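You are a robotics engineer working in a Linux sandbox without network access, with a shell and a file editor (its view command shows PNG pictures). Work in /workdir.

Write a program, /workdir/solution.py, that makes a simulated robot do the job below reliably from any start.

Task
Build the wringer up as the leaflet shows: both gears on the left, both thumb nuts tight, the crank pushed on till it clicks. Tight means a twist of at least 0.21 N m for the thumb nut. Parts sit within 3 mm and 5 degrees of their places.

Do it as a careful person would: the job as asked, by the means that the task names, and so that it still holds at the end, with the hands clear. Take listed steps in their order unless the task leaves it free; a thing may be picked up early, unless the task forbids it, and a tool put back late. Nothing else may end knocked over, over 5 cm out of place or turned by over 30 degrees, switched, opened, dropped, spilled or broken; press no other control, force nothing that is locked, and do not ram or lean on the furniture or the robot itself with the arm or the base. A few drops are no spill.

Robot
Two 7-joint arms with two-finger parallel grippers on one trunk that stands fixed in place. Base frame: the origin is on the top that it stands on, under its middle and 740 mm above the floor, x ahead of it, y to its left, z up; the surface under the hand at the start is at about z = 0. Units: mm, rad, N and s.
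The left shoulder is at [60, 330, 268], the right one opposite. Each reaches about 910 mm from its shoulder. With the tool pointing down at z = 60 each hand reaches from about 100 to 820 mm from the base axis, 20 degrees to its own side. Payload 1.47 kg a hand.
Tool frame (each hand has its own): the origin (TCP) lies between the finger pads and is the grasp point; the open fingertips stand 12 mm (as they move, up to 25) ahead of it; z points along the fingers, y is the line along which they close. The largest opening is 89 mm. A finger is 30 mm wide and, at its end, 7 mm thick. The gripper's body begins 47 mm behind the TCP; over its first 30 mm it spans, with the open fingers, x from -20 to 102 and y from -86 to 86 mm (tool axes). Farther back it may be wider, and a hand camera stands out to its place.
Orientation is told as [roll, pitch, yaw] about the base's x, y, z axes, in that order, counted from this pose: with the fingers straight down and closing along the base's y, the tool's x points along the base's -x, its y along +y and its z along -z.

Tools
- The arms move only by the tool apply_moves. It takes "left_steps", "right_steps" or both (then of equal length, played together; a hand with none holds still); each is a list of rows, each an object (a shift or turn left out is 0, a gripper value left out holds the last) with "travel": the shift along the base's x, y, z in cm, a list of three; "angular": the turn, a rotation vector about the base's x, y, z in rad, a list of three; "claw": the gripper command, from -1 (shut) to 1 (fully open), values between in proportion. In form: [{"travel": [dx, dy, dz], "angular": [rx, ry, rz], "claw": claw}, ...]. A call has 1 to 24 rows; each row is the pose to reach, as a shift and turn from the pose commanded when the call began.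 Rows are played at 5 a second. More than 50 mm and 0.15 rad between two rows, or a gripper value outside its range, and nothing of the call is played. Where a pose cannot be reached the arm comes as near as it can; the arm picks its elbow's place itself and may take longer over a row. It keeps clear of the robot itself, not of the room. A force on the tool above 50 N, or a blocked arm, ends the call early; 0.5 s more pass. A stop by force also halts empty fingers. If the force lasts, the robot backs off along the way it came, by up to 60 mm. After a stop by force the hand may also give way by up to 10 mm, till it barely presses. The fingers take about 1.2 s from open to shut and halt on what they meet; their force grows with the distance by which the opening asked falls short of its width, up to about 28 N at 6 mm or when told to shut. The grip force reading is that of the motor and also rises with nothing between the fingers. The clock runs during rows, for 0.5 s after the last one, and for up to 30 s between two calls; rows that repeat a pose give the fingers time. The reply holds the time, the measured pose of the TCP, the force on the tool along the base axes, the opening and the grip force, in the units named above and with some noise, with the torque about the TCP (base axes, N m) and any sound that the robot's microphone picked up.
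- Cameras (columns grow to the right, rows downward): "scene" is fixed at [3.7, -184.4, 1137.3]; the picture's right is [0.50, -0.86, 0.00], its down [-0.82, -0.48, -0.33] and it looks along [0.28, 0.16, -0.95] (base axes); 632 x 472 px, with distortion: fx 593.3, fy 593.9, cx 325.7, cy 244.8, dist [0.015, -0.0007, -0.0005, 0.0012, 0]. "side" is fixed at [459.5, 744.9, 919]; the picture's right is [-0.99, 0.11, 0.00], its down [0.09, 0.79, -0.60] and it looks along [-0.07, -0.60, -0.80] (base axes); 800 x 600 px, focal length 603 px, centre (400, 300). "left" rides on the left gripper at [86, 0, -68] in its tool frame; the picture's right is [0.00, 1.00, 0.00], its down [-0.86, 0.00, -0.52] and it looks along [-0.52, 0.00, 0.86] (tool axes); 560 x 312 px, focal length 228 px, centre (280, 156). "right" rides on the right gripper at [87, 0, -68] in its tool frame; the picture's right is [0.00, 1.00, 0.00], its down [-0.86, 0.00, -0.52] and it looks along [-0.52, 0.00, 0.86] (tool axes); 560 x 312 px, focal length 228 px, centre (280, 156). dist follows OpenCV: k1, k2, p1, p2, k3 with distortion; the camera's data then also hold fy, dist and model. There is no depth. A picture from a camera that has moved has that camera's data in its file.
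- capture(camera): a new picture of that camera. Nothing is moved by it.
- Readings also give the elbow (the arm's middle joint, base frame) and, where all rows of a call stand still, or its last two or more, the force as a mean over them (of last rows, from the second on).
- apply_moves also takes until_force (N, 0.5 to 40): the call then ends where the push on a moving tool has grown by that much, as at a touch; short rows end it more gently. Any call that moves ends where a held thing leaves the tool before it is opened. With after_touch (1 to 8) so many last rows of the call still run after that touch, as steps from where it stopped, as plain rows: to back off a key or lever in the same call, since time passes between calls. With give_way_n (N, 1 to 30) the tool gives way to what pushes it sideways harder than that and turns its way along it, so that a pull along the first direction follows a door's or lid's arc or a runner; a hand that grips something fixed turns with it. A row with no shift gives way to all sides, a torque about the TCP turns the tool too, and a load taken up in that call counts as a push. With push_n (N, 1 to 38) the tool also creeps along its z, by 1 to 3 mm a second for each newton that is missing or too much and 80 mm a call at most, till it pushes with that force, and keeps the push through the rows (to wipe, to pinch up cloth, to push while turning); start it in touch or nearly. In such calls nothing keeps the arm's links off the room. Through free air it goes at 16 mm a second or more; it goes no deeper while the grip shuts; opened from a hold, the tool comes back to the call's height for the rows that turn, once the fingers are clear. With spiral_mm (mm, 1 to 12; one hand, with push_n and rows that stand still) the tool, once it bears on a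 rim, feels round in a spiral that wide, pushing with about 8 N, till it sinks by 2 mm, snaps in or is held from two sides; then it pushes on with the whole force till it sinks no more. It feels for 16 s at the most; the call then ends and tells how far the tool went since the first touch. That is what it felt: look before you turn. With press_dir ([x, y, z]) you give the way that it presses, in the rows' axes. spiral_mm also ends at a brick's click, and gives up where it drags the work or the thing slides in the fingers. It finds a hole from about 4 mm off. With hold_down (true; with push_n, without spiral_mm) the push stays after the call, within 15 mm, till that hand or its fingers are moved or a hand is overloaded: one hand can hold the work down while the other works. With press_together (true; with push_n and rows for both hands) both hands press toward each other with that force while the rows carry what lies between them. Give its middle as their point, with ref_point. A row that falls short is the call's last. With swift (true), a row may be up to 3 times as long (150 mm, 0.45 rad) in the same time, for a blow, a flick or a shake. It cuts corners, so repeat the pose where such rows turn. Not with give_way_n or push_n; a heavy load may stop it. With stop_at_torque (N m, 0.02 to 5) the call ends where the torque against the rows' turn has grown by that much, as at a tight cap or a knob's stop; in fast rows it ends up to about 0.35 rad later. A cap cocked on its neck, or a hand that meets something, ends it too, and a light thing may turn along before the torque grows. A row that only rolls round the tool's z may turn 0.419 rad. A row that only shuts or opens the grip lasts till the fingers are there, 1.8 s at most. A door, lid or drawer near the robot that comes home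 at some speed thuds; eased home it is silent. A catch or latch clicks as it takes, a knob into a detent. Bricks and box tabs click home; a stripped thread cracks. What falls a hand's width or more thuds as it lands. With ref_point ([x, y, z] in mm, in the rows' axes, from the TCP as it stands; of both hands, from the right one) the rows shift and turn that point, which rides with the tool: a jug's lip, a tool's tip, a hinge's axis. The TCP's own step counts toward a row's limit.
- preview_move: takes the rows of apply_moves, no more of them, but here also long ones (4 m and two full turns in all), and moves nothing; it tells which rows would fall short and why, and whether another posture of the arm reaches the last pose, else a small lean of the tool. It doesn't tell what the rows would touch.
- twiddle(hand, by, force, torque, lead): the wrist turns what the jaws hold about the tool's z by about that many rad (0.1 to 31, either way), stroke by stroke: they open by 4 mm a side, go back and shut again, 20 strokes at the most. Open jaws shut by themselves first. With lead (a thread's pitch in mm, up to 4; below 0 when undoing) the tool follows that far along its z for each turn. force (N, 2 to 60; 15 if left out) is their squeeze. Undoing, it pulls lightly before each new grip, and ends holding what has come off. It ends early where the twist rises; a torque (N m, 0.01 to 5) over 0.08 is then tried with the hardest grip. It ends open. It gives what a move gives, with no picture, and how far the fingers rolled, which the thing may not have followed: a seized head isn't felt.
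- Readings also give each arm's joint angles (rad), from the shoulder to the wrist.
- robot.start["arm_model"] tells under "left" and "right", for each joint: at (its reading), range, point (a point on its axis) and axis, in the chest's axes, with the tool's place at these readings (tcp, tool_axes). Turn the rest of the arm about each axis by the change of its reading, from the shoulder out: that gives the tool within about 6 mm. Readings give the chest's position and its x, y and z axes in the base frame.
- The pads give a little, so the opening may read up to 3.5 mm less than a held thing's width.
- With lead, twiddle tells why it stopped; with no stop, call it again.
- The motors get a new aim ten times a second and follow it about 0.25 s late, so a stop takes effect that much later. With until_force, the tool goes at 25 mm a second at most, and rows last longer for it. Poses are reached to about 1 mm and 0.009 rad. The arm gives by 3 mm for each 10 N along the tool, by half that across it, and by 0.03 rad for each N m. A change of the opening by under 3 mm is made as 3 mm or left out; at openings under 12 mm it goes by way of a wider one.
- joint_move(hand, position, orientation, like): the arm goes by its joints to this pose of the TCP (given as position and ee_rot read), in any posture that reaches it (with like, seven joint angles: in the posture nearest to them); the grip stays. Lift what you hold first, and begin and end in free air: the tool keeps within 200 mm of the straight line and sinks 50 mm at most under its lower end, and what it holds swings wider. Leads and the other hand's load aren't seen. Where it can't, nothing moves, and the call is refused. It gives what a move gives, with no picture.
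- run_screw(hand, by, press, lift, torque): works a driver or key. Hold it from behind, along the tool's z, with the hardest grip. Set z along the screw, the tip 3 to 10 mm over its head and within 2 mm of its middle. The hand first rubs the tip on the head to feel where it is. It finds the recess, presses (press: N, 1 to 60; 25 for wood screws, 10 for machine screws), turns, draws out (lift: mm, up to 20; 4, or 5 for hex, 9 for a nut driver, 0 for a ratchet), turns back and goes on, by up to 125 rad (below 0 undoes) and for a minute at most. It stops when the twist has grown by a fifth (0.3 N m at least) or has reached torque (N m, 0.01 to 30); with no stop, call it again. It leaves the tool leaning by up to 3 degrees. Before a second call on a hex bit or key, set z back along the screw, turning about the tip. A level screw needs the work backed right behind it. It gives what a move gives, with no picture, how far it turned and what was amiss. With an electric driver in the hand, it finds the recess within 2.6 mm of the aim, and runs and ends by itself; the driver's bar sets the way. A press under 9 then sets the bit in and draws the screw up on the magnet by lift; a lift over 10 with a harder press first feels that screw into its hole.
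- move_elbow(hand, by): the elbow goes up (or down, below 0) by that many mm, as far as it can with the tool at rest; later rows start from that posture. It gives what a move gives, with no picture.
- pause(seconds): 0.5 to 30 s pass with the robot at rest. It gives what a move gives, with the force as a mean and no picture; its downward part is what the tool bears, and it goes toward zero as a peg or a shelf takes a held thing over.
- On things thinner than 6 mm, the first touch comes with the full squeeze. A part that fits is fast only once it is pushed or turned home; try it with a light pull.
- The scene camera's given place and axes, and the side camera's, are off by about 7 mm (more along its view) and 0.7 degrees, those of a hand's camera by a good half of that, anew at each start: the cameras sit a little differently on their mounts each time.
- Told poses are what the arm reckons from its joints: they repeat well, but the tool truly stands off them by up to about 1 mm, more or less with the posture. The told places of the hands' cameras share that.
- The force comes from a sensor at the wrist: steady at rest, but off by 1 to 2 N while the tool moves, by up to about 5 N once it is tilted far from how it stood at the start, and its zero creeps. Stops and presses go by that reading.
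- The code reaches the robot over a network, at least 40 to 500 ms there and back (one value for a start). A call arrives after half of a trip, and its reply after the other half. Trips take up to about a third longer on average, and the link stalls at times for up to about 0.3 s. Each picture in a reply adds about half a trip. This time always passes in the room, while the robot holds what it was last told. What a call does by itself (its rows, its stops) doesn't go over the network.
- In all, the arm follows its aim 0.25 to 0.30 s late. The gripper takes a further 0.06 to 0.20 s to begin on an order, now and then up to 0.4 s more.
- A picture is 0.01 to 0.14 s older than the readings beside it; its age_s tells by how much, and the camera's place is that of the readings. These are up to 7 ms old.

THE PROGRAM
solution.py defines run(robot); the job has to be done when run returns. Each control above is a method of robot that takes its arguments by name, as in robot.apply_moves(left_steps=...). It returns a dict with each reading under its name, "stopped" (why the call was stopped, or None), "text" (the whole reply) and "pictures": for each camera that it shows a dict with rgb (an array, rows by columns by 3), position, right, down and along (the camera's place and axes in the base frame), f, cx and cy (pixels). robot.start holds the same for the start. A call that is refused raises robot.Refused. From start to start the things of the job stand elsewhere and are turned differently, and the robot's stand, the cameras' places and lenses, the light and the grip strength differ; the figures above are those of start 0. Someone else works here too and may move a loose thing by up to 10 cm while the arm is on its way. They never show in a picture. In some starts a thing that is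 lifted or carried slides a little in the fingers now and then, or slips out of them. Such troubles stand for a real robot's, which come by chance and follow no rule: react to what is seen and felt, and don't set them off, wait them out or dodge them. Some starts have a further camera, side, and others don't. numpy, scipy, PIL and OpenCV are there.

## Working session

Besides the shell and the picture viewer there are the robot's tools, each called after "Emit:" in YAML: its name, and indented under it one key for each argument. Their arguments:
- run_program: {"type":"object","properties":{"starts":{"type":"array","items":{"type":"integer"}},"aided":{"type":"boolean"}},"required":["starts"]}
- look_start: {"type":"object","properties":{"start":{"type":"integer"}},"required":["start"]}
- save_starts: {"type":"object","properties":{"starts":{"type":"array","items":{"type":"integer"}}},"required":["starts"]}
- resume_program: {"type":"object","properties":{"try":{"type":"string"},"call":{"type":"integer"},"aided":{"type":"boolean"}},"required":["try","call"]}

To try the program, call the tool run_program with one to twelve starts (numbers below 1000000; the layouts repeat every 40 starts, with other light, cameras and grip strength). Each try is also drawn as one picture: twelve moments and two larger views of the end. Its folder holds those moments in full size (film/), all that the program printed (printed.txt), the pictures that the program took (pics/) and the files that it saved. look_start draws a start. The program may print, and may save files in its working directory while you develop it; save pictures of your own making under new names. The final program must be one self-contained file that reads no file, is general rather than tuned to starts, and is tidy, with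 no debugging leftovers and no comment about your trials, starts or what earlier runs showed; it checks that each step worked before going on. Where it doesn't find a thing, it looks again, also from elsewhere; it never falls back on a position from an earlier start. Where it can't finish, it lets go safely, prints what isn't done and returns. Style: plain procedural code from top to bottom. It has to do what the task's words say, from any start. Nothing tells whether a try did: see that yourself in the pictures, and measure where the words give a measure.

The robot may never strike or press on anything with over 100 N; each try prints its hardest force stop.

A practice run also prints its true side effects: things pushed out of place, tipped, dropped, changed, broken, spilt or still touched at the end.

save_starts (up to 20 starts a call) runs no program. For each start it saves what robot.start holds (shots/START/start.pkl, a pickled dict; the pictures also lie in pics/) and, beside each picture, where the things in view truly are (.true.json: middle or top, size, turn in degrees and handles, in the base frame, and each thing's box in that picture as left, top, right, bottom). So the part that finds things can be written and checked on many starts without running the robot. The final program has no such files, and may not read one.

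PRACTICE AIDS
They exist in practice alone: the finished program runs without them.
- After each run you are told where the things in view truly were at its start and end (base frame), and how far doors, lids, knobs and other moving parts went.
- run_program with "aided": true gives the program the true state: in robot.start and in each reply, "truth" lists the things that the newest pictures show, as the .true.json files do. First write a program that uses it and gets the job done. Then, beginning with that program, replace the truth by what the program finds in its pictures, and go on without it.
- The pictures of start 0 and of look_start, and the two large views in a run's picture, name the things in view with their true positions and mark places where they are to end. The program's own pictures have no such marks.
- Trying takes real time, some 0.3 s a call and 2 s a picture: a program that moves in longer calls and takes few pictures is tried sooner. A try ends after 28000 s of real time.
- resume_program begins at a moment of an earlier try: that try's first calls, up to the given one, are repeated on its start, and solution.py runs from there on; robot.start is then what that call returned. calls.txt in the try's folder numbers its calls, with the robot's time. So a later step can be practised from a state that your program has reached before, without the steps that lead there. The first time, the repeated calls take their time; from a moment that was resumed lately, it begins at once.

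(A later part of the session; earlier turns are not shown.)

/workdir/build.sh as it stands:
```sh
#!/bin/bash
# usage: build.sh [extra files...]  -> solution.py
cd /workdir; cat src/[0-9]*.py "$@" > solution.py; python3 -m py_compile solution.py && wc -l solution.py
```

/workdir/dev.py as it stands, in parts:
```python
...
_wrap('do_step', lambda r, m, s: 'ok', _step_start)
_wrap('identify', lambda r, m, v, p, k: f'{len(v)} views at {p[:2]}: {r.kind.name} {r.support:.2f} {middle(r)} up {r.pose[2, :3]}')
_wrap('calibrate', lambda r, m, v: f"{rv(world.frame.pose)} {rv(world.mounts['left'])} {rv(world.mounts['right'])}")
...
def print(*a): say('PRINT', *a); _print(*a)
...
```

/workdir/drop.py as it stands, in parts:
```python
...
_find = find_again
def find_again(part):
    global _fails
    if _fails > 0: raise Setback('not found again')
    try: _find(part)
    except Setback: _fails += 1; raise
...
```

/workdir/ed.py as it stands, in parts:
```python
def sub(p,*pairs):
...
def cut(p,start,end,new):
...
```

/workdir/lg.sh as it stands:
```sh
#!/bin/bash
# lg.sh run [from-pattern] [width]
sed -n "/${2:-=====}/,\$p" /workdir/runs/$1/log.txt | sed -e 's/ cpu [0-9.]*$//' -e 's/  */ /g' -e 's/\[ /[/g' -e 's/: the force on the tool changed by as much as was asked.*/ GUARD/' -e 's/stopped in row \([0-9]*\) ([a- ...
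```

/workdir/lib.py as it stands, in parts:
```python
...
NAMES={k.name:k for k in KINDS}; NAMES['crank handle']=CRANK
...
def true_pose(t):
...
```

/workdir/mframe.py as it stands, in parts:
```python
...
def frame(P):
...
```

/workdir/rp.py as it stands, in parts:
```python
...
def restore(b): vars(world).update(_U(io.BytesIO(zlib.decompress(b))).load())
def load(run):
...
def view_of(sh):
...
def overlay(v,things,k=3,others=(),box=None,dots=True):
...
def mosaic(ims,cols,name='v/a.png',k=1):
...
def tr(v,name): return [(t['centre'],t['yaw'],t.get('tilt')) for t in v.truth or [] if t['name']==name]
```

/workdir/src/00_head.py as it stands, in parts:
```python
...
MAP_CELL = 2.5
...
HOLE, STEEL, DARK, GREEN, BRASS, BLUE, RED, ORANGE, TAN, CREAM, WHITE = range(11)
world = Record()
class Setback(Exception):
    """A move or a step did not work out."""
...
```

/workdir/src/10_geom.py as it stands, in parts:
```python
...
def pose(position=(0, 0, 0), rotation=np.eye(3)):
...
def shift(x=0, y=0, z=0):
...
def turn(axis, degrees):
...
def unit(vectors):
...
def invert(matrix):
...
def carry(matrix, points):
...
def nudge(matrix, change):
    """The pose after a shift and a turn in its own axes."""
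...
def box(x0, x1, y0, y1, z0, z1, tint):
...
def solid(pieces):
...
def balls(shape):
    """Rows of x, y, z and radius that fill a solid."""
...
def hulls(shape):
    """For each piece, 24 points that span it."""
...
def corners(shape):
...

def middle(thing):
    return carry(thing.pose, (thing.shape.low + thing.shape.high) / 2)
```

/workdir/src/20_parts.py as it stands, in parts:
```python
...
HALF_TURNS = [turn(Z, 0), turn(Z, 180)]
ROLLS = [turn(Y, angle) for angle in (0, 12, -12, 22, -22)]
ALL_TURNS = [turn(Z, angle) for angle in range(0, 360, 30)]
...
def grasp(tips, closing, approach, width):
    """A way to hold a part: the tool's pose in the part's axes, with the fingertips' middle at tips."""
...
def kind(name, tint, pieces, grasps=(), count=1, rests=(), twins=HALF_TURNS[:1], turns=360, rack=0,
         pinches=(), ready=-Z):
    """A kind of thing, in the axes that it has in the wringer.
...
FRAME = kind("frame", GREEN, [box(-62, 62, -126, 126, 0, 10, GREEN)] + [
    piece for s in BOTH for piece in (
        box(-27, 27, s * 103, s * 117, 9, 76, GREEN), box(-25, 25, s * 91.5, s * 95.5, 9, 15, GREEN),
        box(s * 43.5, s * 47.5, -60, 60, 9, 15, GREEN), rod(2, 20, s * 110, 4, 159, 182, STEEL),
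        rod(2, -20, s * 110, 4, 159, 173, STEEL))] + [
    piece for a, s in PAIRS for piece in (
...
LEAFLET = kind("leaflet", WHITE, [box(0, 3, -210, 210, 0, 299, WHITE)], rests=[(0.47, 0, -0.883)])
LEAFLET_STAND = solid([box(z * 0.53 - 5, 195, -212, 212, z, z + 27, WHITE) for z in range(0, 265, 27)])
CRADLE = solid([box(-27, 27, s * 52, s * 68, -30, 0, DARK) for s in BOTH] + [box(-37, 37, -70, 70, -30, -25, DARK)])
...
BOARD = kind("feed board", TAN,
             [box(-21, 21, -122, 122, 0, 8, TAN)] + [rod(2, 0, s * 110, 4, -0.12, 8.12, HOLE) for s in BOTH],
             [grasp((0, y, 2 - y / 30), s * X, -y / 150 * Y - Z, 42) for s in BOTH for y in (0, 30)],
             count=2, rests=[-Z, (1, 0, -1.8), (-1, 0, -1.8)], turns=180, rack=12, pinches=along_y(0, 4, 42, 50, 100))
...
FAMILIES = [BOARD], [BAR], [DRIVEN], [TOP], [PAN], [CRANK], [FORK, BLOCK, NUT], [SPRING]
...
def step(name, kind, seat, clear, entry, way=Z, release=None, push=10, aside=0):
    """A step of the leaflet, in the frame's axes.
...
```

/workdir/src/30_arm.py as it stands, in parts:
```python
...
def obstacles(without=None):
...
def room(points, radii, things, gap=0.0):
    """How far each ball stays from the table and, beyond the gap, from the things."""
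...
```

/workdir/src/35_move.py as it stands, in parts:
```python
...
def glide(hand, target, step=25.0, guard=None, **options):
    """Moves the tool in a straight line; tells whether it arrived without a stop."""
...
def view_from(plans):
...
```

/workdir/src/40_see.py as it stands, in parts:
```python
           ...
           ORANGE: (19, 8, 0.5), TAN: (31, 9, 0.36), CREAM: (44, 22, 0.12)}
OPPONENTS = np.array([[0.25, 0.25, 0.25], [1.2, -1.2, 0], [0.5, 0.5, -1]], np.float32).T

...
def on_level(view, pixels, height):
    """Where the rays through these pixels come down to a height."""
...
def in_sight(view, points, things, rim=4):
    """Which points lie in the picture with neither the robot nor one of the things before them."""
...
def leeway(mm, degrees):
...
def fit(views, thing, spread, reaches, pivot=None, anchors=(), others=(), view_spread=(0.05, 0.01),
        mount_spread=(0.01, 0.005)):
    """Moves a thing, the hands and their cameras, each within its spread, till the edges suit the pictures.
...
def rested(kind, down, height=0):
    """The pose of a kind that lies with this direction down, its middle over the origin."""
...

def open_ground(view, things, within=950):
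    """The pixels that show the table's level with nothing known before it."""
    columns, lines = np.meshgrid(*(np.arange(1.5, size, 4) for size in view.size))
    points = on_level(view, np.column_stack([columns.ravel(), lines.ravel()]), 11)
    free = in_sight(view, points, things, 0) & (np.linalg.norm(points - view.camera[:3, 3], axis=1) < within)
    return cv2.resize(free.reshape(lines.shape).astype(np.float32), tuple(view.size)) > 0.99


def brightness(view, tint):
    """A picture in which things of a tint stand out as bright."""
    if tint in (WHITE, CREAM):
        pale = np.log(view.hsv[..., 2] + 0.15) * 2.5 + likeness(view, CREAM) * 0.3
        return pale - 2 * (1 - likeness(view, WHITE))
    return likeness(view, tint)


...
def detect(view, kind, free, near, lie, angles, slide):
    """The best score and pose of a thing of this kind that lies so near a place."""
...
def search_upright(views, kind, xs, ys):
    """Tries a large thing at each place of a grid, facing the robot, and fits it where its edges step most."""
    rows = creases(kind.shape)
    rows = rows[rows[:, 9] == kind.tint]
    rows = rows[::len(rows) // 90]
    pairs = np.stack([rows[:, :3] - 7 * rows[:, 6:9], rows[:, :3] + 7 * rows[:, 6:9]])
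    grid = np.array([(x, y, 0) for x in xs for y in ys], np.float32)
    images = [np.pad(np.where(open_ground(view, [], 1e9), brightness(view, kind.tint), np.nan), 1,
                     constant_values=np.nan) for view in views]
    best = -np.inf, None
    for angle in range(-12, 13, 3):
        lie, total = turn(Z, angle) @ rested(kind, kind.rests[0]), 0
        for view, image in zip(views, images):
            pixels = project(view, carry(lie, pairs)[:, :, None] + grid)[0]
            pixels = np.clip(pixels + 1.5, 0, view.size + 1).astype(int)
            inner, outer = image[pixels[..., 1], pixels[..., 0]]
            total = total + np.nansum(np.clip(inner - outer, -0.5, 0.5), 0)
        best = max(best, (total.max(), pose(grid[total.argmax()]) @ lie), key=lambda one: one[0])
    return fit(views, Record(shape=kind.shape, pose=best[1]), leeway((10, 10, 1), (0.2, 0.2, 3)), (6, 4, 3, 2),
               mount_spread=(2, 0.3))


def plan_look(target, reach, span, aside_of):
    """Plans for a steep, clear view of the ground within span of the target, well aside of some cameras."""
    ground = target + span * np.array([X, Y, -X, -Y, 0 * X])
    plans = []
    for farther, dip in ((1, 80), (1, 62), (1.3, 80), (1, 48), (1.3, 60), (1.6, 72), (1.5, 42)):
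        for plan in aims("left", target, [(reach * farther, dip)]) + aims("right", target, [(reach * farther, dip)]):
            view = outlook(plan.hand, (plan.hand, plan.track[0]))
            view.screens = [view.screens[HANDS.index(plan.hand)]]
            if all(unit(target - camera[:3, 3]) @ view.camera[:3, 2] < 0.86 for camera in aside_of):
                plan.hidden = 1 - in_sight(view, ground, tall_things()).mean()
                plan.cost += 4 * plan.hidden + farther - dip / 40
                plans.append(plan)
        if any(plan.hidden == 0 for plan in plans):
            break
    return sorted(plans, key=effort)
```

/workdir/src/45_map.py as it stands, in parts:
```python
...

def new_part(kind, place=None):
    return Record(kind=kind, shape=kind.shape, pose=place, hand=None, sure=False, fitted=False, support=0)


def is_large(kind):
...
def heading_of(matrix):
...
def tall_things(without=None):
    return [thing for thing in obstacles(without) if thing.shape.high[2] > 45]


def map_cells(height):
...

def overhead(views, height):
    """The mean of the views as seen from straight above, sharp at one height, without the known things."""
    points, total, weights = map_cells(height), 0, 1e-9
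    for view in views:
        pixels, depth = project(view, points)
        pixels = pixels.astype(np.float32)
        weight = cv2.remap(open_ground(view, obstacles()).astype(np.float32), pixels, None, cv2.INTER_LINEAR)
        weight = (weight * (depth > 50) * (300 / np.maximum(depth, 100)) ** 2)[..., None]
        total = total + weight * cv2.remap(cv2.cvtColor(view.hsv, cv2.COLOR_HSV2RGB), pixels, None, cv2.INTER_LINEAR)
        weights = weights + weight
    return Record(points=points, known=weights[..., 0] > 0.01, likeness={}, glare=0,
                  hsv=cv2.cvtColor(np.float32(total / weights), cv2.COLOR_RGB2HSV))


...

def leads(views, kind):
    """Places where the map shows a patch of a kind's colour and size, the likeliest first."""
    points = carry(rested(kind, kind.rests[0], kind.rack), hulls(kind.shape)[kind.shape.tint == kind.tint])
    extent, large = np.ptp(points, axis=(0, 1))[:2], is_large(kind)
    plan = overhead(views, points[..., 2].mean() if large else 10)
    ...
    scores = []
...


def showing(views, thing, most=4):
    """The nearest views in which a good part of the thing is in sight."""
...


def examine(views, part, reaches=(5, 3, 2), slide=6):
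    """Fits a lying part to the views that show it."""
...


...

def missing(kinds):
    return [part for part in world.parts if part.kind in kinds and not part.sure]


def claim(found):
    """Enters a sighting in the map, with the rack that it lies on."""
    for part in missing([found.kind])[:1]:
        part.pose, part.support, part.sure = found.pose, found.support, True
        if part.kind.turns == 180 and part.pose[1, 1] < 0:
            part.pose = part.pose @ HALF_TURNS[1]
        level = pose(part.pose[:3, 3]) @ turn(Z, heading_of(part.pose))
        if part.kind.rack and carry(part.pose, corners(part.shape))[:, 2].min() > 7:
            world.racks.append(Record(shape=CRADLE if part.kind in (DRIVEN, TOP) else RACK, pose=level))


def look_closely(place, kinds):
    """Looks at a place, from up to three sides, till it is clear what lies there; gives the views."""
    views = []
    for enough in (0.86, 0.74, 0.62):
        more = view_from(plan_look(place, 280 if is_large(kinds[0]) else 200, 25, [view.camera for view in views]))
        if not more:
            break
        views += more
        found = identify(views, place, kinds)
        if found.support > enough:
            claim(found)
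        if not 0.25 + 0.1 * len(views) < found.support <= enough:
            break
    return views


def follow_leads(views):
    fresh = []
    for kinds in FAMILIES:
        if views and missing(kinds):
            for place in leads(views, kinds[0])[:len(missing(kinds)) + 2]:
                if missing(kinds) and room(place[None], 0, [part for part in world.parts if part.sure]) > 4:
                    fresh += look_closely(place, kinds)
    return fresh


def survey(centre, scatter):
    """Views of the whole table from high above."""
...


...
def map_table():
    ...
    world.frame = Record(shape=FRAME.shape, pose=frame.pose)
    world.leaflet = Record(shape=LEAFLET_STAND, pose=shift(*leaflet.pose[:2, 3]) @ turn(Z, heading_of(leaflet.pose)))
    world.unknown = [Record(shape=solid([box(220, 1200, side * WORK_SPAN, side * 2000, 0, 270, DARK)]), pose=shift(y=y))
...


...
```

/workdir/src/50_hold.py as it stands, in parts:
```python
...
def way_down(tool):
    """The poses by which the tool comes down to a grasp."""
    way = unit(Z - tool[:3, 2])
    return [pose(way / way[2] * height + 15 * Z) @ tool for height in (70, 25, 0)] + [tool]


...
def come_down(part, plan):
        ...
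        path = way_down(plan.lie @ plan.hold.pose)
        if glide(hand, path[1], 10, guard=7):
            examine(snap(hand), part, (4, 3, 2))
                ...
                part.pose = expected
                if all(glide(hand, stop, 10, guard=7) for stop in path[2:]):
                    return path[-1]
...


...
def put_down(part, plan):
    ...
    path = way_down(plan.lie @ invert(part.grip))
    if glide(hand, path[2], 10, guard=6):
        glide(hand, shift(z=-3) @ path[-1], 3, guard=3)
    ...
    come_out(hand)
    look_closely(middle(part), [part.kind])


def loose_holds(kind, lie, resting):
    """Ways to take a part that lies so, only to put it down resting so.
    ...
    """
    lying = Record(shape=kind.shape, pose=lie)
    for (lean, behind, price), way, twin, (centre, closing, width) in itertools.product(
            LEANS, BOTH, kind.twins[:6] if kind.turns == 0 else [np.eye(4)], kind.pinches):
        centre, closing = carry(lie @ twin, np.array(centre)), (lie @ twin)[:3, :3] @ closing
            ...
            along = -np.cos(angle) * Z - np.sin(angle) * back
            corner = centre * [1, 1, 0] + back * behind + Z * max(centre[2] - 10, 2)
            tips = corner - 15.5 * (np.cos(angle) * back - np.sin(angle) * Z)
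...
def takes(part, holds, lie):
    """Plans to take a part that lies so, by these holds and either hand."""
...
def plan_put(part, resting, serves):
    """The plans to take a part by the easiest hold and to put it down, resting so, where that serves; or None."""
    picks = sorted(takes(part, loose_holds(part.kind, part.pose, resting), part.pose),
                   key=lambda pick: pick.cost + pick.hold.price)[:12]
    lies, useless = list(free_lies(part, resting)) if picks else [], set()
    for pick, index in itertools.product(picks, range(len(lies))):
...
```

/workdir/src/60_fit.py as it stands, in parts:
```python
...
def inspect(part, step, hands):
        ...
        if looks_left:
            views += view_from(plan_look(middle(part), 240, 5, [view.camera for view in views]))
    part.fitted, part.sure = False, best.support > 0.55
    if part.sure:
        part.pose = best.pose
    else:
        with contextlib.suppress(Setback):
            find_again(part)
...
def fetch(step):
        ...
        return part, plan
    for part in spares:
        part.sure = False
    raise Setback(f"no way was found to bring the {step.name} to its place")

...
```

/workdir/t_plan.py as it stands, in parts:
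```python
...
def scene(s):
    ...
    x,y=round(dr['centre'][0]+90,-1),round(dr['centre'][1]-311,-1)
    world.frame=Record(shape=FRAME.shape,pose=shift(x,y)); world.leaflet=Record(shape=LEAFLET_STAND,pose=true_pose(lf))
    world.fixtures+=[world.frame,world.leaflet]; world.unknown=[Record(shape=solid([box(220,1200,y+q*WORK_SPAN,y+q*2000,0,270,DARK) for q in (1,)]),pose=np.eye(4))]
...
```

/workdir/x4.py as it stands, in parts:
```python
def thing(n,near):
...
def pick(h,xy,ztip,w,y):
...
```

```bash
cd /workdir; cp -r src src_bak1; cat > e.py <<'EOF'
from ed import *
sub('20','LEAFLET_STAND = solid([box(z * 0.53 - 5, 195, -212, 212, z, z + 27, WHITE) for z in range(0, 265, 27)])',
    'LEAFLET_STAND = solid([box(-4, 170, -213, 213, -4, 303, WHITE)])',
    'ROLLS = [turn(Y, angle) for angle in (0, 12, -12, 22, -22)]','ROLLS = [turn(Y, angle) for angle in (0, 12, -12, 22, -22, 35, -35, 48, -48)]')
sub('45','''pose=shift(*leaflet.pose[:2, 3]) @ turn(Z, heading_of(leaflet.pose)))''','pose=leaflet.pose)',
'''        part.pose, part.support, part.sure = found.pose, found.support, True
''','''        first_sight = part.pose is None
        part.pose, part.support, part.sure = found.pose, found.support, True
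''','if part.kind.rack and carry(','if first_sight and part.kind.rack and carry(')
sub('50','''    way = unit(Z - tool[:3, 2])
    return [pose(way / way[2] * height + 15 * Z) @ tool for height in (70, 25, 0)] + [tool]''',
'''    up = unit(Z - tool[2, 1] * tool[:3, 1])
    way = up - tool[:3, 2]
    return [pose(way / way[2] * height + 15 * up) @ tool for height in (70, 25, 0)] + [tool]''',
'''    picks = sorted(takes(part, loose_holds(part.kind, part.pose, resting), part.pose),
                   key=lambda pick: pick.cost + pick.hold.price)[:12]
''','''    ends = [part.pose] + [part.pose @ shift(z=part.shape.high[2]) @ turn(X, 180)] * (part.kind.turns == 0)
    picks = sorted((pick for lie in ends for pick in takes(part, loose_holds(part.kind, lie, resting), lie)),
                   key=lambda pick: pick.cost + pick.hold.price)[:12]
''','Z * max(centre[2] - 10, 2)','Z * max(centre[2] - 10, ground + 2)',
'''    lying = Record(shape=kind.shape, pose=lie)
''','''    lying = Record(shape=kind.shape, pose=lie)
    ground = 0 if is_large(kind) else max(lowest(lying), 0)
''')
sub('10','''def middle(thing):''','''def lowest(thing):
    return carry(thing.pose, hulls(thing.shape))[..., 2].min()


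def middle(thing):''')
sub('60','''    for part in spares:
        part.sure = False
    raise Setback(f"no way''','''    places = [middle(part) for part in spares if part.sure]
    for part in world.parts:
        if part.sure and not part.fitted and any(np.linalg.norm(middle(part) - place) < 150 for place in places):
            part.sure = False
    raise Setback(f"no way''')
sub('t_plan.py','pose=true_pose(lf))','pose=true_pose(lf)@turn(Y,28))')
EOF
python3 e.py; ./build.sh dev.py; time python3 t_fail.py roller spring nut fork board driven
```

```text
2035 solution.py
## roller [316.03 188.15  18.51] [315.81 184.16  18.51   0.06  -0.    -3.11] racks [[347.0, 236.0, 13.0], [436.0, 258.0, 13.0], [481.0, -434.0, 12.0], [199.0, 217.0, 30.0], [273.0, 217.0, 30.0], [198.0, 217.0, 30.0]]
  holds 74 fit 0 takes 0 lies 13
  holds 74 fit 0 takes 0 lies 13
   FAIL(top roller)
## spring [ 171.97 -144.15    7.83] [ 162.97 -144.12    7.85    0.14   90.09   -0.14] racks [[347.0, 236.0, 13.0], [436.0, 258.0, 13.0], [481.0, -434.0, 12.0], [199.0, 217.0, 30.0], [273.0, 217.0, 30.0], [198.0, 217.0, 30.0]]
  holds 4 fit 0 takes 0 lies 320
  holds 182 fit 111 takes 179 lies 320
   Rr[4.9 g30]42/48>h7l0.8
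## nut [ 349.68 -284.65   13.76] [ 349.52 -291.14   13.74  -68.13   69.86   68.29] racks [[347.0, 236.0, 13.0], [436.0, 258.0, 13.0], [481.0, -434.0, 12.0], [199.0, 217.0, 30.0], [273.0, 217.0, 30.0], [198.0, 217.0, 30.0], [475.0, -411.0, 12.0], [475.0, -411.0, 12.0]]
  holds 4 fit 0 takes 0 lies 320
  holds 210 fit 117 takes 136 lies 320
   Rr[2.3 g99]27/63>h5l0.4
## fork [504.06 -41.66  10.92] [ 504.61  -66.65   10.95    1.55 -126.79 -126.63] racks [[481.0, 376.0, 11.0], [387.0, 378.0, 10.0], [532.0, -282.0, 12.0], [248.0, 366.0, 30.0], [322.0, 366.0, 30.0]]
  holds 10 fit 0 takes 0 lies 314
  holds 30 fit 0 takes 0 lies 264
   FAIL(right bearing fork)
## board [366.48 380.05  10.69] [368.24 380.05   7.1   -0.04 -26.22   0.16] racks [[481.0, 376.0, 11.0], [387.0, 378.0, 10.0], [532.0, -282.0, 12.0], [248.0, 366.0, 30.0], [322.0, 366.0, 30.0], [285.0, 347.0, 31.0], [284.0, 347.0, 31.0], [284.0, 347.0, 31.0], [284.0, 347.0, 31.0], [284.0, 347.0, 31.0], [285.0, 347.0, 31.0], [284.0, 347.0, 31.0], [284.0, 347.0, 31.0], [285.0, 347.0, 32.0], [284.0, 347.0, 31.0], [322.0, 366.0, 30.0], [322.0, 366.0, 30.0], [322.0, 366.0, 30.0], [322.0, 366.0, 30.0], [322.0, 366.0, 30.0], [322.0, 366.0, 30.0], [322.0, 365.0, 30.0], [322.0, 366.0, 30.0], [322.0, 366.0, 30.0], [536.0, -282.0, 12.0], [538.0, -282.0, 12.0], [538.0, -282.0, 12.0], [538.0, -283.0, 12.0], [322.0, 367.0, 30.0], [387.0, 379.0, 12.0], [477.0, 353.0, 11.0]]
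  holds 0 fit 0 takes 0 lies 14
  holds 132 fit 0 takes 0 lies 15
   FAIL(far feed board)
## driven [284.27 342.37  31.  ] [284.26 346.87  31.02   0.2    0.02   0.07] racks [[481.0, 376.0, 11.0], [387.0, 378.0, 10.0], [532.0, -282.0, 12.0], [248.0, 366.0, 30.0], [322.0, 366.0, 30.0], [285.0, 347.0, 31.0], [284.0, 347.0, 31.0], [284.0, 347.0, 31.0], [284.0, 347.0, 31.0], [284.0, 347.0, 31.0], [285.0, 347.0, 31.0], [284.0, 347.0, 31.0], [284.0, 347.0, 31.0]]
  holds 74 fit 0 takes 0 lies 29
  holds 74 fit 0 takes 0 lies 29
   FAIL(driven roller)
real	0m53.695s
user	0m53.030s
sys	0m0.430s
```

```bash
cd /workdir; ./lg.sh 018_start42 "===== drip" 170 | head -40; echo; for s in 46 50 53 43; do echo "## $s"; ./lg.sh 017_start$s "===== drip" 150 | grep -E "DROP|FAILED|PRINT" | cut -c1-130 | uniq -f2 -c | head -70; done
```

```text
[134 272] ===== drip pan
[141 283] examine 0.92 [0.2 -0.2 -0.1]
[146 291] pick_up drip pan right sup 0.92 moved [-0.4 0.1 -0.1] width 2.8 cost 0.1 lean 0
[150 299] joint_move right [299.5, 36.8, 246.6] [0.1, 0.1, -0.3] 0.0 | heard: thud / stopped (right hand): the held thing left the tool; the commanded pose is now the mea
[150 300] PRINT drip pan: the drip pan left the right hand
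[150 300] ===== drip pan
[157 314] identify 1 views at [327.5 47.2]: drip pan 0.00 [325.3 40.5 10. ] up [0. 0. 1.]
[161 324] identify 1 views at [332.5 7.2]: drip pan 0.00 [323.6 47.1 10. ] up [0. 0. 1.]
[164 329] identify 1 views at [325. 87.2]: drip pan 0.00 [325. 56.1 10. ] up [0. 0. 1.]
[193 378] identify 1 views at [325. 52.2]: drip pan 0.00 [325. 50. 10.] up [0. 0. 1.]
[196 383] identify 1 views at [322.5 92.2]: drip pan 0.00 [322.5 70. 10. ] up [0. 0. 1.]
[201 396] identify 1 views at [330. 12.2]: drip pan 0.00 [325.6 45.5 10. ] up [0. 0. 1.]
[230 442] identify 1 views at [327.5 49.7]: drip pan 0.00 [323.1 51.9 10. ] up [0. 0. 1.]
[233 447] identify 1 views at [322.5 89.7]: drip pan 0.00 [322.5 69.7 10. ] up [0. 0. 1.]
[238 459] identify 1 views at [330. 9.7]: drip pan 0.00 [325.6 45.2 10. ] up [0. 0. 1.]
[268 509] identify 1 views at [325. 57.2]: drip pan 0.00 [325. 41.7 10. ] up [0. 0. 1.]
[271 514] identify 1 views at [327.5 17.2]: drip pan 0.00 [323.1 54.9 10. ] up [0. 0. 1.]
[274 519] identify 1 views at [320. 97.2]: drip pan 0.00 [322.2 72.8 10. ] up [0. 0. 1.]
[274 519] PRINT drip pan: the drip pan was not found
[274 519] ===== drip pan
[280 530] identify 1 views at [327.5 47.2]: drip pan 0.00 [323.1 51.6 10. ] up [0. 0. 1.]
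[283 535] identify 1 views at [325. 87.2]: drip pan 0.00 [325. 47.3 10. ] up [0. 0. 1.]
[288 546] identify 1 views at [332.5 7.2]: drip pan 0.00 [323.6 47.1 10. ] up [0. 0. 1.]
[318 596] identify 1 views at [325. 52.2]: drip pan 0.00 [322.8 52.2 10. ] up [0. 0. 1.]
[322 605] identify 1 views at [327.5 12.2]: drip pan 0.00 [325.3 47.7 10. ] up [0. 0. 1.]
[325 610] identify 1 views at [320. 92.2]: drip pan 0.00 [324.4 56.7 10. ] up [0. 0. 1.]
[354 658] identify 1 views at [327.5 52.2]: drip pan 0.00 [323.1 52.2 10. ] up [0. 0. 1.]
[357 664] identify 1 views at [322.5 92.2]: drip pan 0.00 [322.5 70. 10. ] up [0. 0. 1.]
[362 675] identify 1 views at [330. 12.2]: drip pan 0.00 [325.6 45.5 10. ] up [0. 0. 1.]
[392 726] identify 1 views at [325. 57.2]: drip pan 0.00 [325. 41.7 10. ] up [0. 0. 1.]
[395 730] identify 1 views at [327.5 17.2]: drip pan 0.00 [323.1 54.9 10. ] up [0. 0. 1.]
[398 735] identify 1 views at [322.5 97.2]: drip pan 0.00 [322.5 68.4 10. ] up [0. 0. 1.]
[398 735] PRINT drip pan: the drip pan was not found
[398 735] ===== drip pan
[404 747] identify 1 views at [327.5 47.2]: drip pan 0.00 [325.3 40.5 10. ] up [0. 0. 1.]
[408 757] identify 1 views at [332.5 7.2]: drip pan 0.00 [323.6 44.9 10. ] up [0. 0. 1.]
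[411 762] identify 1 views at [325. 87.2]: drip pan 0.00 [322.8 69.4 10. ] up [0. 0. 1.]
[440 812] identify 1 views at [325. 54.7]: drip pan 0.00 [325. 41.4 10. ] up [0. 0. 1.]
[443 818] identify 1 views at [330. 14.7]: drip pan 0.00 [323.3 52.4 10. ] up [0. 0. 1.]
[446 823] identify 1 views at [322.5 94.7]: drip pan 0.00 [322.5 70.3 10. ] up [0. 0. 1.]

## 46
      1 [160 327] DROP drip pan tilt 0 pace 20 from [462.3 -150.8 162.1]
      1 [160 327] PRINT drip pan: dropped on purpose
      1 [217 431] DROP bearing fork tilt 55 pace 20 from [395.6 -38.2 182.5]
      1 [217 431] PRINT left bearing fork: dropped on purpose
      1 [274 531] DROP bearing fork tilt 30 pace 20 from [411.6 -0.7 160. ]
      1 [274 531] PRINT right bearing fork: dropped on purpose
      9 [286 554] PRINT right bearing fork: no way was found to bring the right bearing fork to its place
      1 [366 730] FAILED right bearing fork the right bearing fork could not be fitted
      1 [382 760] DROP driven roller tilt 0 pace 10 from [229.3 305.1 145.8]
      1 [382 760] PRINT driven roller: dropped on purpose
      9 [389 772] PRINT driven roller: no way was found to bring the driven roller to its place
      1 [497 990] FAILED driven roller the driven roller could not be fitted
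      1 [505 1008] PRINT top roller: the top roller does not lie as it was seen
      9 [517 1027] PRINT top roller: no way was found to bring the top roller to its place
      1 [613 1224] FAILED top roller the top roller could not be fitted
      1 [629 1254] DROP pressure block tilt 0 pace 35 from [422.7 -176.3 106.7]
      1 [629 1254] PRINT left pressure block: dropped on purpose
      1 [668 1326] DROP pressure block tilt 0 pace 20 from [175.1 -251.3 109.2]
      1 [668 1326] PRINT right pressure block: dropped on purpose
      1 [789 1568] DROP pressure spring tilt -30 pace 20 from [219.3 -60.5 161.1]
      1 [789 1568] PRINT left spring: dropped on purpose
      1 [829 1643] DROP pressure spring tilt -55 pace 35 from [261.1 -244.4 145.1]
      1 [829 1643] PRINT right spring: dropped on purpose
      2 [879 1731] PRINT top bar: the top bar left the right hand
      1 [954 1854] DROP top bar tilt 0 pace 0 from [538.9 -282.6 127.4]
      1 [954 1854] PRINT top bar: dropped on purpose
      1 [1005 1938] PRINT left thumb nut: the thumb nut left the left hand
      1 [1020 1960] DROP thumb nut tilt 0 pace 10 from [218.1 -89.2 108.3]
      1 [1020 1960] PRINT left thumb nut: dropped on purpose
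      1 [1074 2060] DROP thumb nut tilt 30 pace 35 from [360.2 30.6 135.3]
      1 [1074 2060] PRINT right thumb nut: dropped on purpose
      2 [1126 2194] PRINT right thumb nut: the left hand does not reach the thumb nut
      1 [1202 2375] DROP feed board tilt 0 pace 10 from [466.4 317.8 124.5]
      1 [1202 2375] PRINT near feed board: dropped on purpose
      1 [1241 2443] DROP feed board tilt 0 pace 0 from [387.4 377.9 116.3]
      1 [1241 2443] PRINT far feed board: dropped on purpose
      9 [1258 2478] PRINT far feed board: no way was found to bring the far feed board to its place
      1 [1306 2577] FAILED far feed board the far feed board could not be fitted
      1 [1321 2609] DROP crank tilt 0 pace 0 from [597.6 365.4 147.8]
      1 [1321 2609] PRINT crank: dropped on purpose
      1 [1355 2674] PRINT crank: the crank left the left hand
      1 [1415 2789] PRINT crank: no clear way for the left arm
## 50
      1 [160 354] DROP drip pan tilt 8 pace 0 from [402.9 -298.1 140.1]
      1 [160 354] PRINT drip pan: dropped on purpose
      1 [174 376] PRINT drip pan: the drip pan does not lie as it was seen
      1 [242 496] DROP bearing fork tilt -30 pace 10 from [402.5 -91.7 184.2]
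      1 [242 496] PRINT left bearing fork: dropped on purpose
      1 [390 768] PRINT right bearing fork: the bearing fork was not found
      9 [390 768] PRINT right bearing fork: not found again
      1 [390 768] FAILED right bearing fork the right bearing fork could not be fitted
      1 [405 797] DROP driven roller tilt 0 pace 10 from [218.8 209.8 133.4]
      1 [405 797] PRINT driven roller: dropped on purpose
      9 [412 806] PRINT driven roller: no way was found to bring the driven roller to its place
      1 [722 1483] FAILED driven roller the driven roller could not be fitted
      1 [731 1503] PRINT top roller: the top roller does not lie as it was seen
      9 [781 1604] PRINT top roller: no way was found to bring the top roller to its place
      1 [967 2002] FAILED top roller the top roller could not be fitted
      1 [985 2038] DROP pressure block tilt 0 pace 35 from [129.7 -161.7 139.7]
      1 [985 2038] PRINT left pressure block: dropped on purpose
      1 [1023 2100] DROP pressure block tilt 0 pace 10 from [290.2 -341.9 152.6]
      1 [1023 2100] PRINT right pressure block: dropped on purpose
      4 [1077 2228] PRINT right pressure block: the left hand does not reach the pressure block
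      1 [1184 2444] DROP pressure spring tilt -30 pace 35 from [265.3 -252.5 118.8]
      1 [1184 2444] PRINT left spring: dropped on purpose
      1 [1358 2767] PRINT right spring: the pressure spring was not found
      9 [1358 2767] PRINT right spring: not found again
      1 [1358 2767] FAILED right spring the right spring could not be fitted
      1 [1373 2797] DROP top bar tilt 8 pace 0 from [531.6 -382.4 148.8]
      1 [1373 2797] PRINT top bar: dropped on purpose
      1 [1424 2890] DROP thumb nut tilt 0 pace 10 from [222.9 -207.4 154.7]
      1 [1424 2890] PRINT left thumb nut: dropped on purpose
      1 [1464 2962] DROP thumb nut tilt -30 pace 0 from [407.9 -479.9 135.6]
      1 [1464 2962] PRINT right thumb nut: dropped on purpose
      1 [1664 3363] PRINT right thumb nut: the thumb nut was not found
      8 [1664 3363] PRINT right thumb nut: not found again
      1 [1664 3363] FAILED right thumb nut the right thumb nut could not be fitted
      1 [1680 3395] DROP feed board tilt -8 pace 10 from [372.5 232.2 139. ]
      1 [1680 3395] PRINT near feed board: dropped on purpose
      1 [1717 3456] DROP feed board tilt 0 pace 0 from [480.5 266.4 133.7]
      1 [1717 3456] PRINT far feed board: dropped on purpose
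      1 [1751 3528] PRINT far feed board: the feed board does not lie as it was seen
      1 [1867 3755] DROP crank tilt 0 pace 20 from [476.1 253.8 135.9]
      1 [1867 3755] PRINT crank: dropped on purpose
## 53
      1 [151 291] PRINT drip pan: the drip pan does not lie as it was seen
      1 [175 325] DROP drip pan tilt 8 pace 0 from [364.2 -151.3 149.3]
      1 [175 325] PRINT drip pan: dropped on purpose
      1 [235 435] DROP bearing fork tilt 0 pace 0 from [130.6 37.8 168. ]
      1 [235 435] PRINT left bearing fork: dropped on purpose
      1 [386 687] PRINT right bearing fork: the bearing fork was not found
      9 [386 687] PRINT right bearing fork: not found again
      1 [386 687] FAILED right bearing fork the right bearing fork could not be fitted
      1 [403 718] DROP driven roller tilt 0 pace 0 from [206.6 409.1 126.8]
      1 [403 718] PRINT driven roller: dropped on purpose
      1 [471 842] DROP top roller tilt 0 pace 0 from [285.6 416.1 180.5]
      1 [471 842] PRINT top roller: dropped on purpose
      1 [735 1324] PRINT top roller: the top roller was not found
      8 [735 1324] PRINT top roller: not found again
      1 [735 1324] FAILED top roller the top roller could not be fitted
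      1 [753 1358] DROP pressure block tilt 0 pace 20 from [230.5 -60. 141.7]
      1 [753 1358] PRINT left pressure block: dropped on purpose
      1 [793 1425] DROP pressure block tilt 0 pace 0 from [259.8 -85.3 142.5]
      1 [793 1425] PRINT right pressure block: dropped on purpose
      1 [898 1606] PRINT right pressure block: no way was found to bring the right pressure block to its place
      1 [1009 1821] DROP pressure spring tilt 0 pace 10 from [240.1 50.9 121.8]
      1 [1009 1821] PRINT left spring: dropped on purpose
      1 [1091 1978] DROP pressure spring tilt 30 pace 0 from [221.4 76.2 157.6]
      1 [1091 1978] PRINT right spring: dropped on purpose
      1 [1203 2182] DROP top bar tilt 0 pace 0 from [478.4 -235.5 119.8]
      1 [1203 2182] PRINT top bar: dropped on purpose
      1 [1260 2277] PRINT left thumb nut: the left hand does not reach the thumb nut
      1 [1278 2309] DROP thumb nut tilt 0 pace 0 from [78.4 -208.3 91.6]
      1 [1278 2309] PRINT left thumb nut: dropped on purpose
      1 [1372 2497] DROP thumb nut tilt 0 pace 0 from [86.6 -197.1 108. ]
      1 [1372 2497] PRINT right thumb nut: dropped on purpose
      1 [1450 2639] DROP feed board tilt 0 pace 0 from [428.8 421.8 119.4]
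      1 [1450 2639] PRINT near feed board: dropped on purpose
      1 [1545 2805] DROP feed board tilt 0 pace 10 from [365.5 418.8 136.1]
      1 [1545 2805] PRINT far feed board: dropped on purpose
      1 [1645 2985] DROP crank tilt -8 pace 10 from [561.7 381.5 126. ]
      1 [1645 2985] PRINT crank: dropped on purpose
      1 [1926 3504] PRINT crank: the crank was not found
      8 [1926 3504] PRINT crank: not found again
      1 [1926 3504] FAILED crank the crank could not be fitted
## 43
      1 [151 310] DROP drip pan tilt 0 pace 20 from [448.1 -335.4 108.1]
      1 [151 310] PRINT drip pan: dropped on purpose
      3 [165 331] PRINT drip pan: the drip pan does not lie as it was seen
      1 [278 532] DROP bearing fork tilt -30 pace 10 from [180.2 -302. 181.6]
      1 [278 532] PRINT left bearing fork: dropped on purpose
      1 [339 648] DROP bearing fork tilt 0 pace 10 from [162.9 -150.1 123.3]
      1 [339 648] PRINT right bearing fork: dropped on purpose
      1 [395 751] PRINT right bearing fork: no clear way for the left arm
      1 [493 932] DROP driven roller tilt 0 pace 0 from [198.4 214.1 144.3]
      1 [493 932] PRINT driven roller: dropped on purpose
      1 [550 1021] DROP top roller tilt -8 pace 35 from [448.1 103.9 159.3]
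      1 [550 1021] PRINT top roller: dropped on purpose
      9 [557 1032] PRINT top roller: no way was found to bring the top roller to its place
      1 [605 1099] FAILED top roller the top roller could not be fitted
      1 [623 1130] DROP pressure block tilt 0 pace 10 from [393.5 -208.9 142.1]
      1 [623 1130] PRINT left pressure block: dropped on purpose
      1 [678 1227] DROP pressure block tilt -30 pace 0 from [433.1 -256.7 159.4]
      1 [678 1227] PRINT right pressure block: dropped on purpose
      1 [735 1331] DROP pressure spring tilt 0 pace 0 from [170.1 -109.2 127.3]
      1 [735 1331] PRINT left spring: dropped on purpose
      1 [801 1457] DROP pressure spring tilt 55 pace 10 from [236.6 -115.6 117.1]
      1 [801 1457] PRINT right spring: dropped on purpose
      9 [903 1676] PRINT right spring: no way was found to bring the right spring to its place
      1 [1667 3236] FAILED right spring the right spring could not be fitted
      1 [1684 3266] DROP top bar tilt 0 pace 20 from [388.1 -362. 161.7]
      1 [1684 3266] PRINT top bar: dropped on purpose
      1 [1737 3354] DROP thumb nut tilt -55 pace 10 from [222.8 -349.9 163.4]
      1 [1737 3354] PRINT left thumb nut: dropped on purpose
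      1 [1918 3687] DROP thumb nut tilt -55 pace 35 from [253.5 -363.7 140.7]
      1 [1918 3687] PRINT right thumb nut: dropped on purpose
      1 [1937 3728] PRINT right thumb nut: the thumb nut does not lie as it was seen
      8 [2050 3965] PRINT right thumb nut: no way was found to bring the right thumb nut to its place
      1 [2754 5505] FAILED right thumb nut the right thumb nut could not be fitted
      1 [2767 5525] PRINT near feed board: the feed board was not caught
      1 [2769 5528] PRINT near feed board: no way was found to bring the near feed board to its place
      1 [2794 5565] DROP feed board tilt 0 pace 20 from [313.7 158.7 151.2]
      1 [2794 5565] PRINT near feed board: dropped on purpose
      1 [2872 5703] DROP feed board tilt 0 pace 35 from [399.3 8.8 125.3]
      1 [2872 5703] PRINT far feed board: dropped on purpose
      1 [2902 5764] PRINT far feed board: no way was found to bring the far feed board to its place
      1 [2947 5844] DROP crank tilt 0 pace 0 from [573.8 226.6 119.6]
      1 [2947 5844] PRINT crank: dropped on purpose
      9 [2971 5888] PRINT crank: no way was found to bring the crank to its place
      1 [3327 6542] FAILED crank the crank could not be fitted
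```

```bash
cd /workdir; cat > e.py <<'EOF'
from ed import *
cut('40','def open_ground(','def brightness(','''def open_ground(view, things, level=0, tint=None, within=950):
    """The pixels that show a level with nothing known before it, nor anything like a tint behind it."""
    columns, lines = np.meshgrid(*(np.arange(1.5, size, 4) for size in view.size))
    points, beyond = (on_level(view, np.column_stack([columns.ravel(), lines.ravel()]), z + 11) for z in (level, 0))
    free = in_sight(view, points, things, 0) & (np.linalg.norm(points - view.camera[:3, 3], axis=1) < within)
    if level:
        free &= in_sight(view, beyond, [thing for thing in things if thing.shape.tint[0] in (tint, KIN.get(tint))], 0)
    return cv2.resize(free.reshape(lines.shape).astype(np.float32), tuple(view.size)) > 0.99


''')
sub('40','open_ground(view, [], 1e9)','open_ground(view, [], within=1e9)',
'''OPPONENTS =''','''KIN = {BRASS: TAN, TAN: BRASS, WHITE: CREAM, CREAM: WHITE, RED: ORANGE, ORANGE: RED}
OPPONENTS =''')
sub('45','''def new_part(''','''RAISED = range(12, 180, 13)


def new_part(''',
'if thing.shape.high[2] > 45]','if carry(thing.pose, corners(thing.shape))[:, 2].max() > 27]',
'''def overhead(views, height):
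    """The mean of the views as seen from straight above, sharp at one height, without the known things."""
    points, total, weights = map_cells(height), 0, 1e-9''','''def overhead(views, height, level=0, tint=None):
    """The mean of the views as seen from straight above, sharp at a height over a level, without the known things."""
    points, total, weights = map_cells(level + height), 0, 1e-9''',
'''        weight = cv2.remap(open_ground(view, obstacles()).astype(np.float32), pixels, None, cv2.INTER_LINEAR)
''','''        weight = cv2.remap(np.float32(open_ground(view, obstacles(), level, tint)), pixels, None, cv2.INTER_LINEAR)
''')
cut('45','def leads(','def showing(','''def patch_scores(views, kind, level):
    """For each cell of the map, how much it looks like the middle of a patch of a kind's colour and size."""
    points = carry(rested(kind, kind.rests[0], 0 if level else kind.rack), hulls(kind.shape)[kind.shape.tint == kind.tint])
    extent, large = np.ptp(points, axis=(0, 1))[:2], is_large(kind)
    plan = overhead(views, points[..., 2].mean() if large else 10, level, kind.tint)
    bright = brightness(plan, kind.tint)
    if kind.tint in (WHITE, CREAM):
        bright = np.clip(bright - np.median(bright[plan.known]), -0.2, 1)
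    bright, extent = np.float32(bright * plan.known * world.table), extent if large else np.minimum(extent, 20)
    scores = []
    for angle in range(0, 180, 6 if large else 180):
        core, whole = (cv2.fillConvexPoly(np.zeros((121, 121), np.float32), np.int32(
            cv2.boxPoints(((60, 60), extent / MAP_CELL + rim, angle)).round()), 1) for rim in (0, 9))
        scores.append(cv2.filter2D(bright, -1, core / core.sum() - 0.7 * (whole - core) / (whole - core).sum()))
    return np.max(scores, 0)


def leads(views, kind, levels):
    """Places on these levels where a part of a kind may lie, the likeliest first."""
    scores, cells, places = np.array([patch_scores(views, kind, level) for level in levels]), map_cells(0), []
    while len(places) < 12 and scores.max() > 0.08:
        index, *cell = np.unravel_index(scores.argmax(), scores.shape)
        places.append(cells[tuple(cell)] + levels[index] * Z)
        scores[:, np.linalg.norm(cells - cells[tuple(cell)], axis=2) < (40 if is_large(kind) else 26)] = 0
    return places


''')
cut('45','def examine(','def missing(','''def examine(views, part, reaches=(5, 3, 2), spread=None):
    """Fits a part to the views that show it; without a spread in its own axes, it keeps its height and tilt."""
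    views, part.support = showing(views, part), 0
    if views:
        pivot = pose(middle(part), part.pose[:3, :3])
        if spread is None:
            pivot = pose(middle(part)) @ turn(Z, heading_of(part.pose))
            spread = leeway((6, 6, 2), (0.7, 2, 4)) if part.kind is BOARD else leeway((6, 6, 0.4), (0.5, 0.5, 10))
        result = fit(views, part, spread, reaches, pivot, others=tall_things(part), view_spread=(0.6, 0.08))
        part.pose, part.support = result.pose, result.support


def guesses(views, place, kinds):
    """Parts of these kinds, lying in any way near a place, fitted to the views; the best first."""
    sightings, level = [], place[2]
    for view, kind in itertools.product(views, kinds):
        free, slide = open_ground(view, obstacles(), level, kind.tint), 38 if is_large(kind) else 22
        centre = pose(kind.shape.centre[kind.shape.tint == kind.tint].mean(0))
        for down, height in itertools.product(kind.rests, {level or kind.rack, level}):
            angles = np.arange(0, max(kind.turns, 1) if down @ Z < -0.99 else 360, 10)
            score, found = detect(view, kind, free, place, rested(kind, down, height), angles, slide)
            sightings.append((score, new_part(kind, found)))
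            if kind.turns == 360:
                about = pose((found @ centre)[:3, 3])
                sightings.append((score, new_part(kind, about @ HALF_TURNS[1] @ invert(about) @ found)))
    parts = [part for _, part in sorted(sightings, key=lambda sighting: -sighting[0])[:6 * len(views)]]
    for part in parts:
        examine(views, part)
    return sorted(parts, key=lambda part: -part.support - 0.04 * part.pose[2, 2])


def propped(views, part, tries):
    """The part at any height and tilt, as where it leans on something, that suits the views best."""
    size, rows = part.shape.high - part.shape.low, balls(part.shape)
    spread = np.concatenate([np.full(3, 8), np.minimum(22 / np.sqrt(size @ size - size ** 2), 0.4)])
    if part.kind.twins is ROLLS:
        spread[4] = 1e-3
    for share in np.linspace(1, 0.3, tries):
        about = pose(middle(part), part.pose[:3, :3])
        trial = new_part(part.kind, nudge(about, share * spread * world.dice.normal(size=6)) @ invert(about) @ part.pose)
        examine(views, trial, (8, 5, 3, 2), spread)
        if trial.support > part.support and room(carry(trial.pose, rows[:, :3]), rows[:, 3], tall_things()).min() > -3:
            part = trial
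    return part


def identify(views, place, kinds, fallen):
    """The part that suits the views best near a place; a fallen one need not lie flat."""
    parts = guesses(views, place, kinds)
    if not fallen or len(views) < 2 or parts[0].support > 0.88:
        return parts[0]
    best = propped(views, max((propped(views, part, 10) for part in parts[:4]), key=lambda part: part.support), 30)
    return best if best.support > parts[0].support + 0.06 else parts[0]


''')
cut('45','def look_closely(','def survey(','''def look_closely(place, kinds):
    """Looks at a place, from up to three sides, till it is clear what lies there; gives the views."""
    views, fallen = [], any(part.pose is not None for part in missing(kinds))
    for enough in (np.inf if fallen else 0.86, 0.74, 0.62):
        more = view_from(plan_look(place + 10 * Z, 280 if is_large(kinds[0]) else 200, 25, views))
        if not more:
            break
        views += more
        found = identify(views, place, kinds, fallen)
        if found.support > enough:
            claim(found)
        if not 0.25 + 0.1 * len(views) - 0.15 * fallen < found.support <= enough:
            break
    return views


def follow_leads(views, levels=(0,)):
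    fresh = []
    for kinds in FAMILIES:
        if views and missing(kinds):
            for place in leads(views, kinds[0], levels)[:len(missing(kinds)) + 2]:
                if missing(kinds) and room(place[None] + 12 * Z, 0, [part for part in world.parts if part.sure]) > 4:
                    fresh += look_closely(place, kinds)
    return fresh


''')
cut('45','def find_again(',None,'''def look_around(thing, sides):
    views = []
    for _ in range(sides):
        views += view_from(plan_look(middle(thing) * [1, 1, 0] + 30 * Z, 360, 110, views))
    return views


def find_again(part):
    """Looks for a part where it was last known to be, and then all over the table and on the frame."""
    for sides, scatter in ((1, 0), (3, 0), (3, 40), (4, 80), (4, 120))[0 if part.pose is not None else 2:]:
        views = survey(np.clip(world.frame.pose[1, 3], -200, 200), scatter) if scatter else []
        views += look_around(world.frame if scatter else part, sides)
        for levels in ((0,), RAISED)[:sides]:
            follow_leads(views, levels)
            if part.sure:
                return
    raise Setback(f"the {part.kind.name} was not found")
''')
sub('40','''well aside of some cameras."""''','''well aside of some views."""''',
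'if all(unit(target - camera[:3, 3]) @ view.camera[:3, 2] < 0.86 for camera in aside_of):','if all(unit(target - other.camera[:3, 3]) @ view.camera[:3, 2] < 0.86 for other in aside_of):')
sub('60','240, 5, [view.camera for view in views]))','240, 5, views))',
'''    if part.sure:
        raise Setback(f"the {step.name} is not in its place")
    part.fitted = part.sure = True
''','''    if part.sure and (best.support > 0.55 or np.linalg.norm(middle(part) - middle(Record(shape=part.shape, pose=seat))) > 4):
        raise Setback(f"the {step.name} is not in its place")
    part.pose, part.fitted, part.sure = seat, True, True
''')
sub('50','''    """The poses by which the tool comes down to a grasp."""
    up = unit(Z - tool[2, 1] * tool[:3, 1])
    way = up - tool[:3, 2]
    return [pose(way / way[2] * height + 15 * up) @ tool for height in (70, 25, 0)] + [tool]''',
'''    """The poses by which the tool comes down to a grasp; into the frame, it comes from straight above it."""
    up = unit(Z - tool[2, 1] * tool[:3, 1])
    way, top = up - tool[:3, 2], 70
    if (np.abs(carry(invert(world.frame.pose), tool[:3, 3])) < FRAME.shape.high)[:2].all():
        up, way, top = Z, Z, max(230 - tool[2, 3], 70)
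    return [pose(way / way[2] * height + 15 * up) @ tool for height in (*np.arange(top, 30, -45), 25, 0)] + [tool]''',
'if glide(hand, path[1], 10, guard=7):','if glide(hand, path[-3], 10, guard=7):','for stop in path[2:]):','for stop in path[-2:]):',
'if glide(hand, path[2], 10, guard=6):','if glide(hand, path[-2], 10, guard=6):',
'look_closely(middle(part), [part.kind])','look_closely(middle(part) * [1, 1, 0], [part.kind])')
sub('dev.py',"lambda r, m, v, p, k: f'{len(v)} views at {p[:2]}:","lambda r, m, v, p, k, f: f'{len(v)} views at {p}:")
EOF
python3 e.py; ./build.sh dev.py; cat > t_lost.py <<'EOF'
from rp import *
import lib
# t_lost.py run kind first last : use all shots between the calls
def setup(run,kind,n0,n1):
    shots,marks=load(run); m=[m for m in marks if m[1]<=n0 and m[0]=='find_again'][-1]; restore(m[2])
    if len(world.leaflet.shape.centre)>1: world.leaflet.shape=LEAFLET_STAND; world.leaflet.pose=world.leaflet.pose@turn(Y,28)
    for p in world.parts: p.shape=p.kind.shape
    vs=[view_of(s) for s in shots if n0<=s[0]<=n1]
    return vs,NAMES[kind]
if __name__=='__main__':
    run,kind,n0,n1=sys.argv[1],sys.argv[2],int(sys.argv[3]),int(sys.argv[4])
    vs,k=setup(run,kind,n0,n1); print([(p.kind.name) for p in world.parts if not p.sure]); kinds=next(f for f in FAMILIES if k in f)
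    print('truth',{str(t) for v in vs for t in tr(v,kind)})
    t=time.time(); L=leads(vs,kinds[0],RAISED); print(len(vs),'views; leads',np.array(L[:4]),round(time.time()-t,1))
    pl=L[0]; near=sorted(vs,key=lambda v:np.linalg.norm(v.camera[:3,3]-pl)); ch=[]
    for v in near:
        if in_sight(v,pl[None]+10*Z,[],30)[0] and all(unit(pl-v.camera[:3,3])@unit(pl-o.camera[:3,3])<0.93 for o in ch): ch.append(v)
    ch=ch[:3]; print([(v.n,round(np.linalg.norm(v.camera[:3,3]-pl))) for v in ch])
    for n in (1,2,3):
        t=time.time(); f=identify(ch[:n],pl,kinds,True); print(n,f.kind.name,round(f.support,2),middle(f),'up',f.pose[2,:3],'hd',round(heading_of(f.pose)),round(time.time()-t,1))
    mosaic([overlay(v,[f],3,tall_things(),(640,480)) for v in ch],3)
EOF
python3 t_lost.py 018_start42 "drip pan" 151 193
```

```text
2080 solution.py
['drip pan']
truth set()
13 views; leads [[327.5   49.69  12.  ]
 [325.    89.69  25.  ]
 [332.5    9.69  25.  ]
 [515.   292.19  77.  ]] 22.0
[(157, 276), (161, 286), (173, 582)]
1 drip pan 0.66 [328.34  45.56  22.38] up [-0.01 -0.01  1.  ] hd 6 0.3
2 drip pan 0.9 [327.66  58.68  24.99] up [-0.07  0.03  1.  ] hd 5 5.2
3 drip pan 0.91 [327.42  58.71  25.05] up [-0.08  0.02  1.  ] hd 5 8.7
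```

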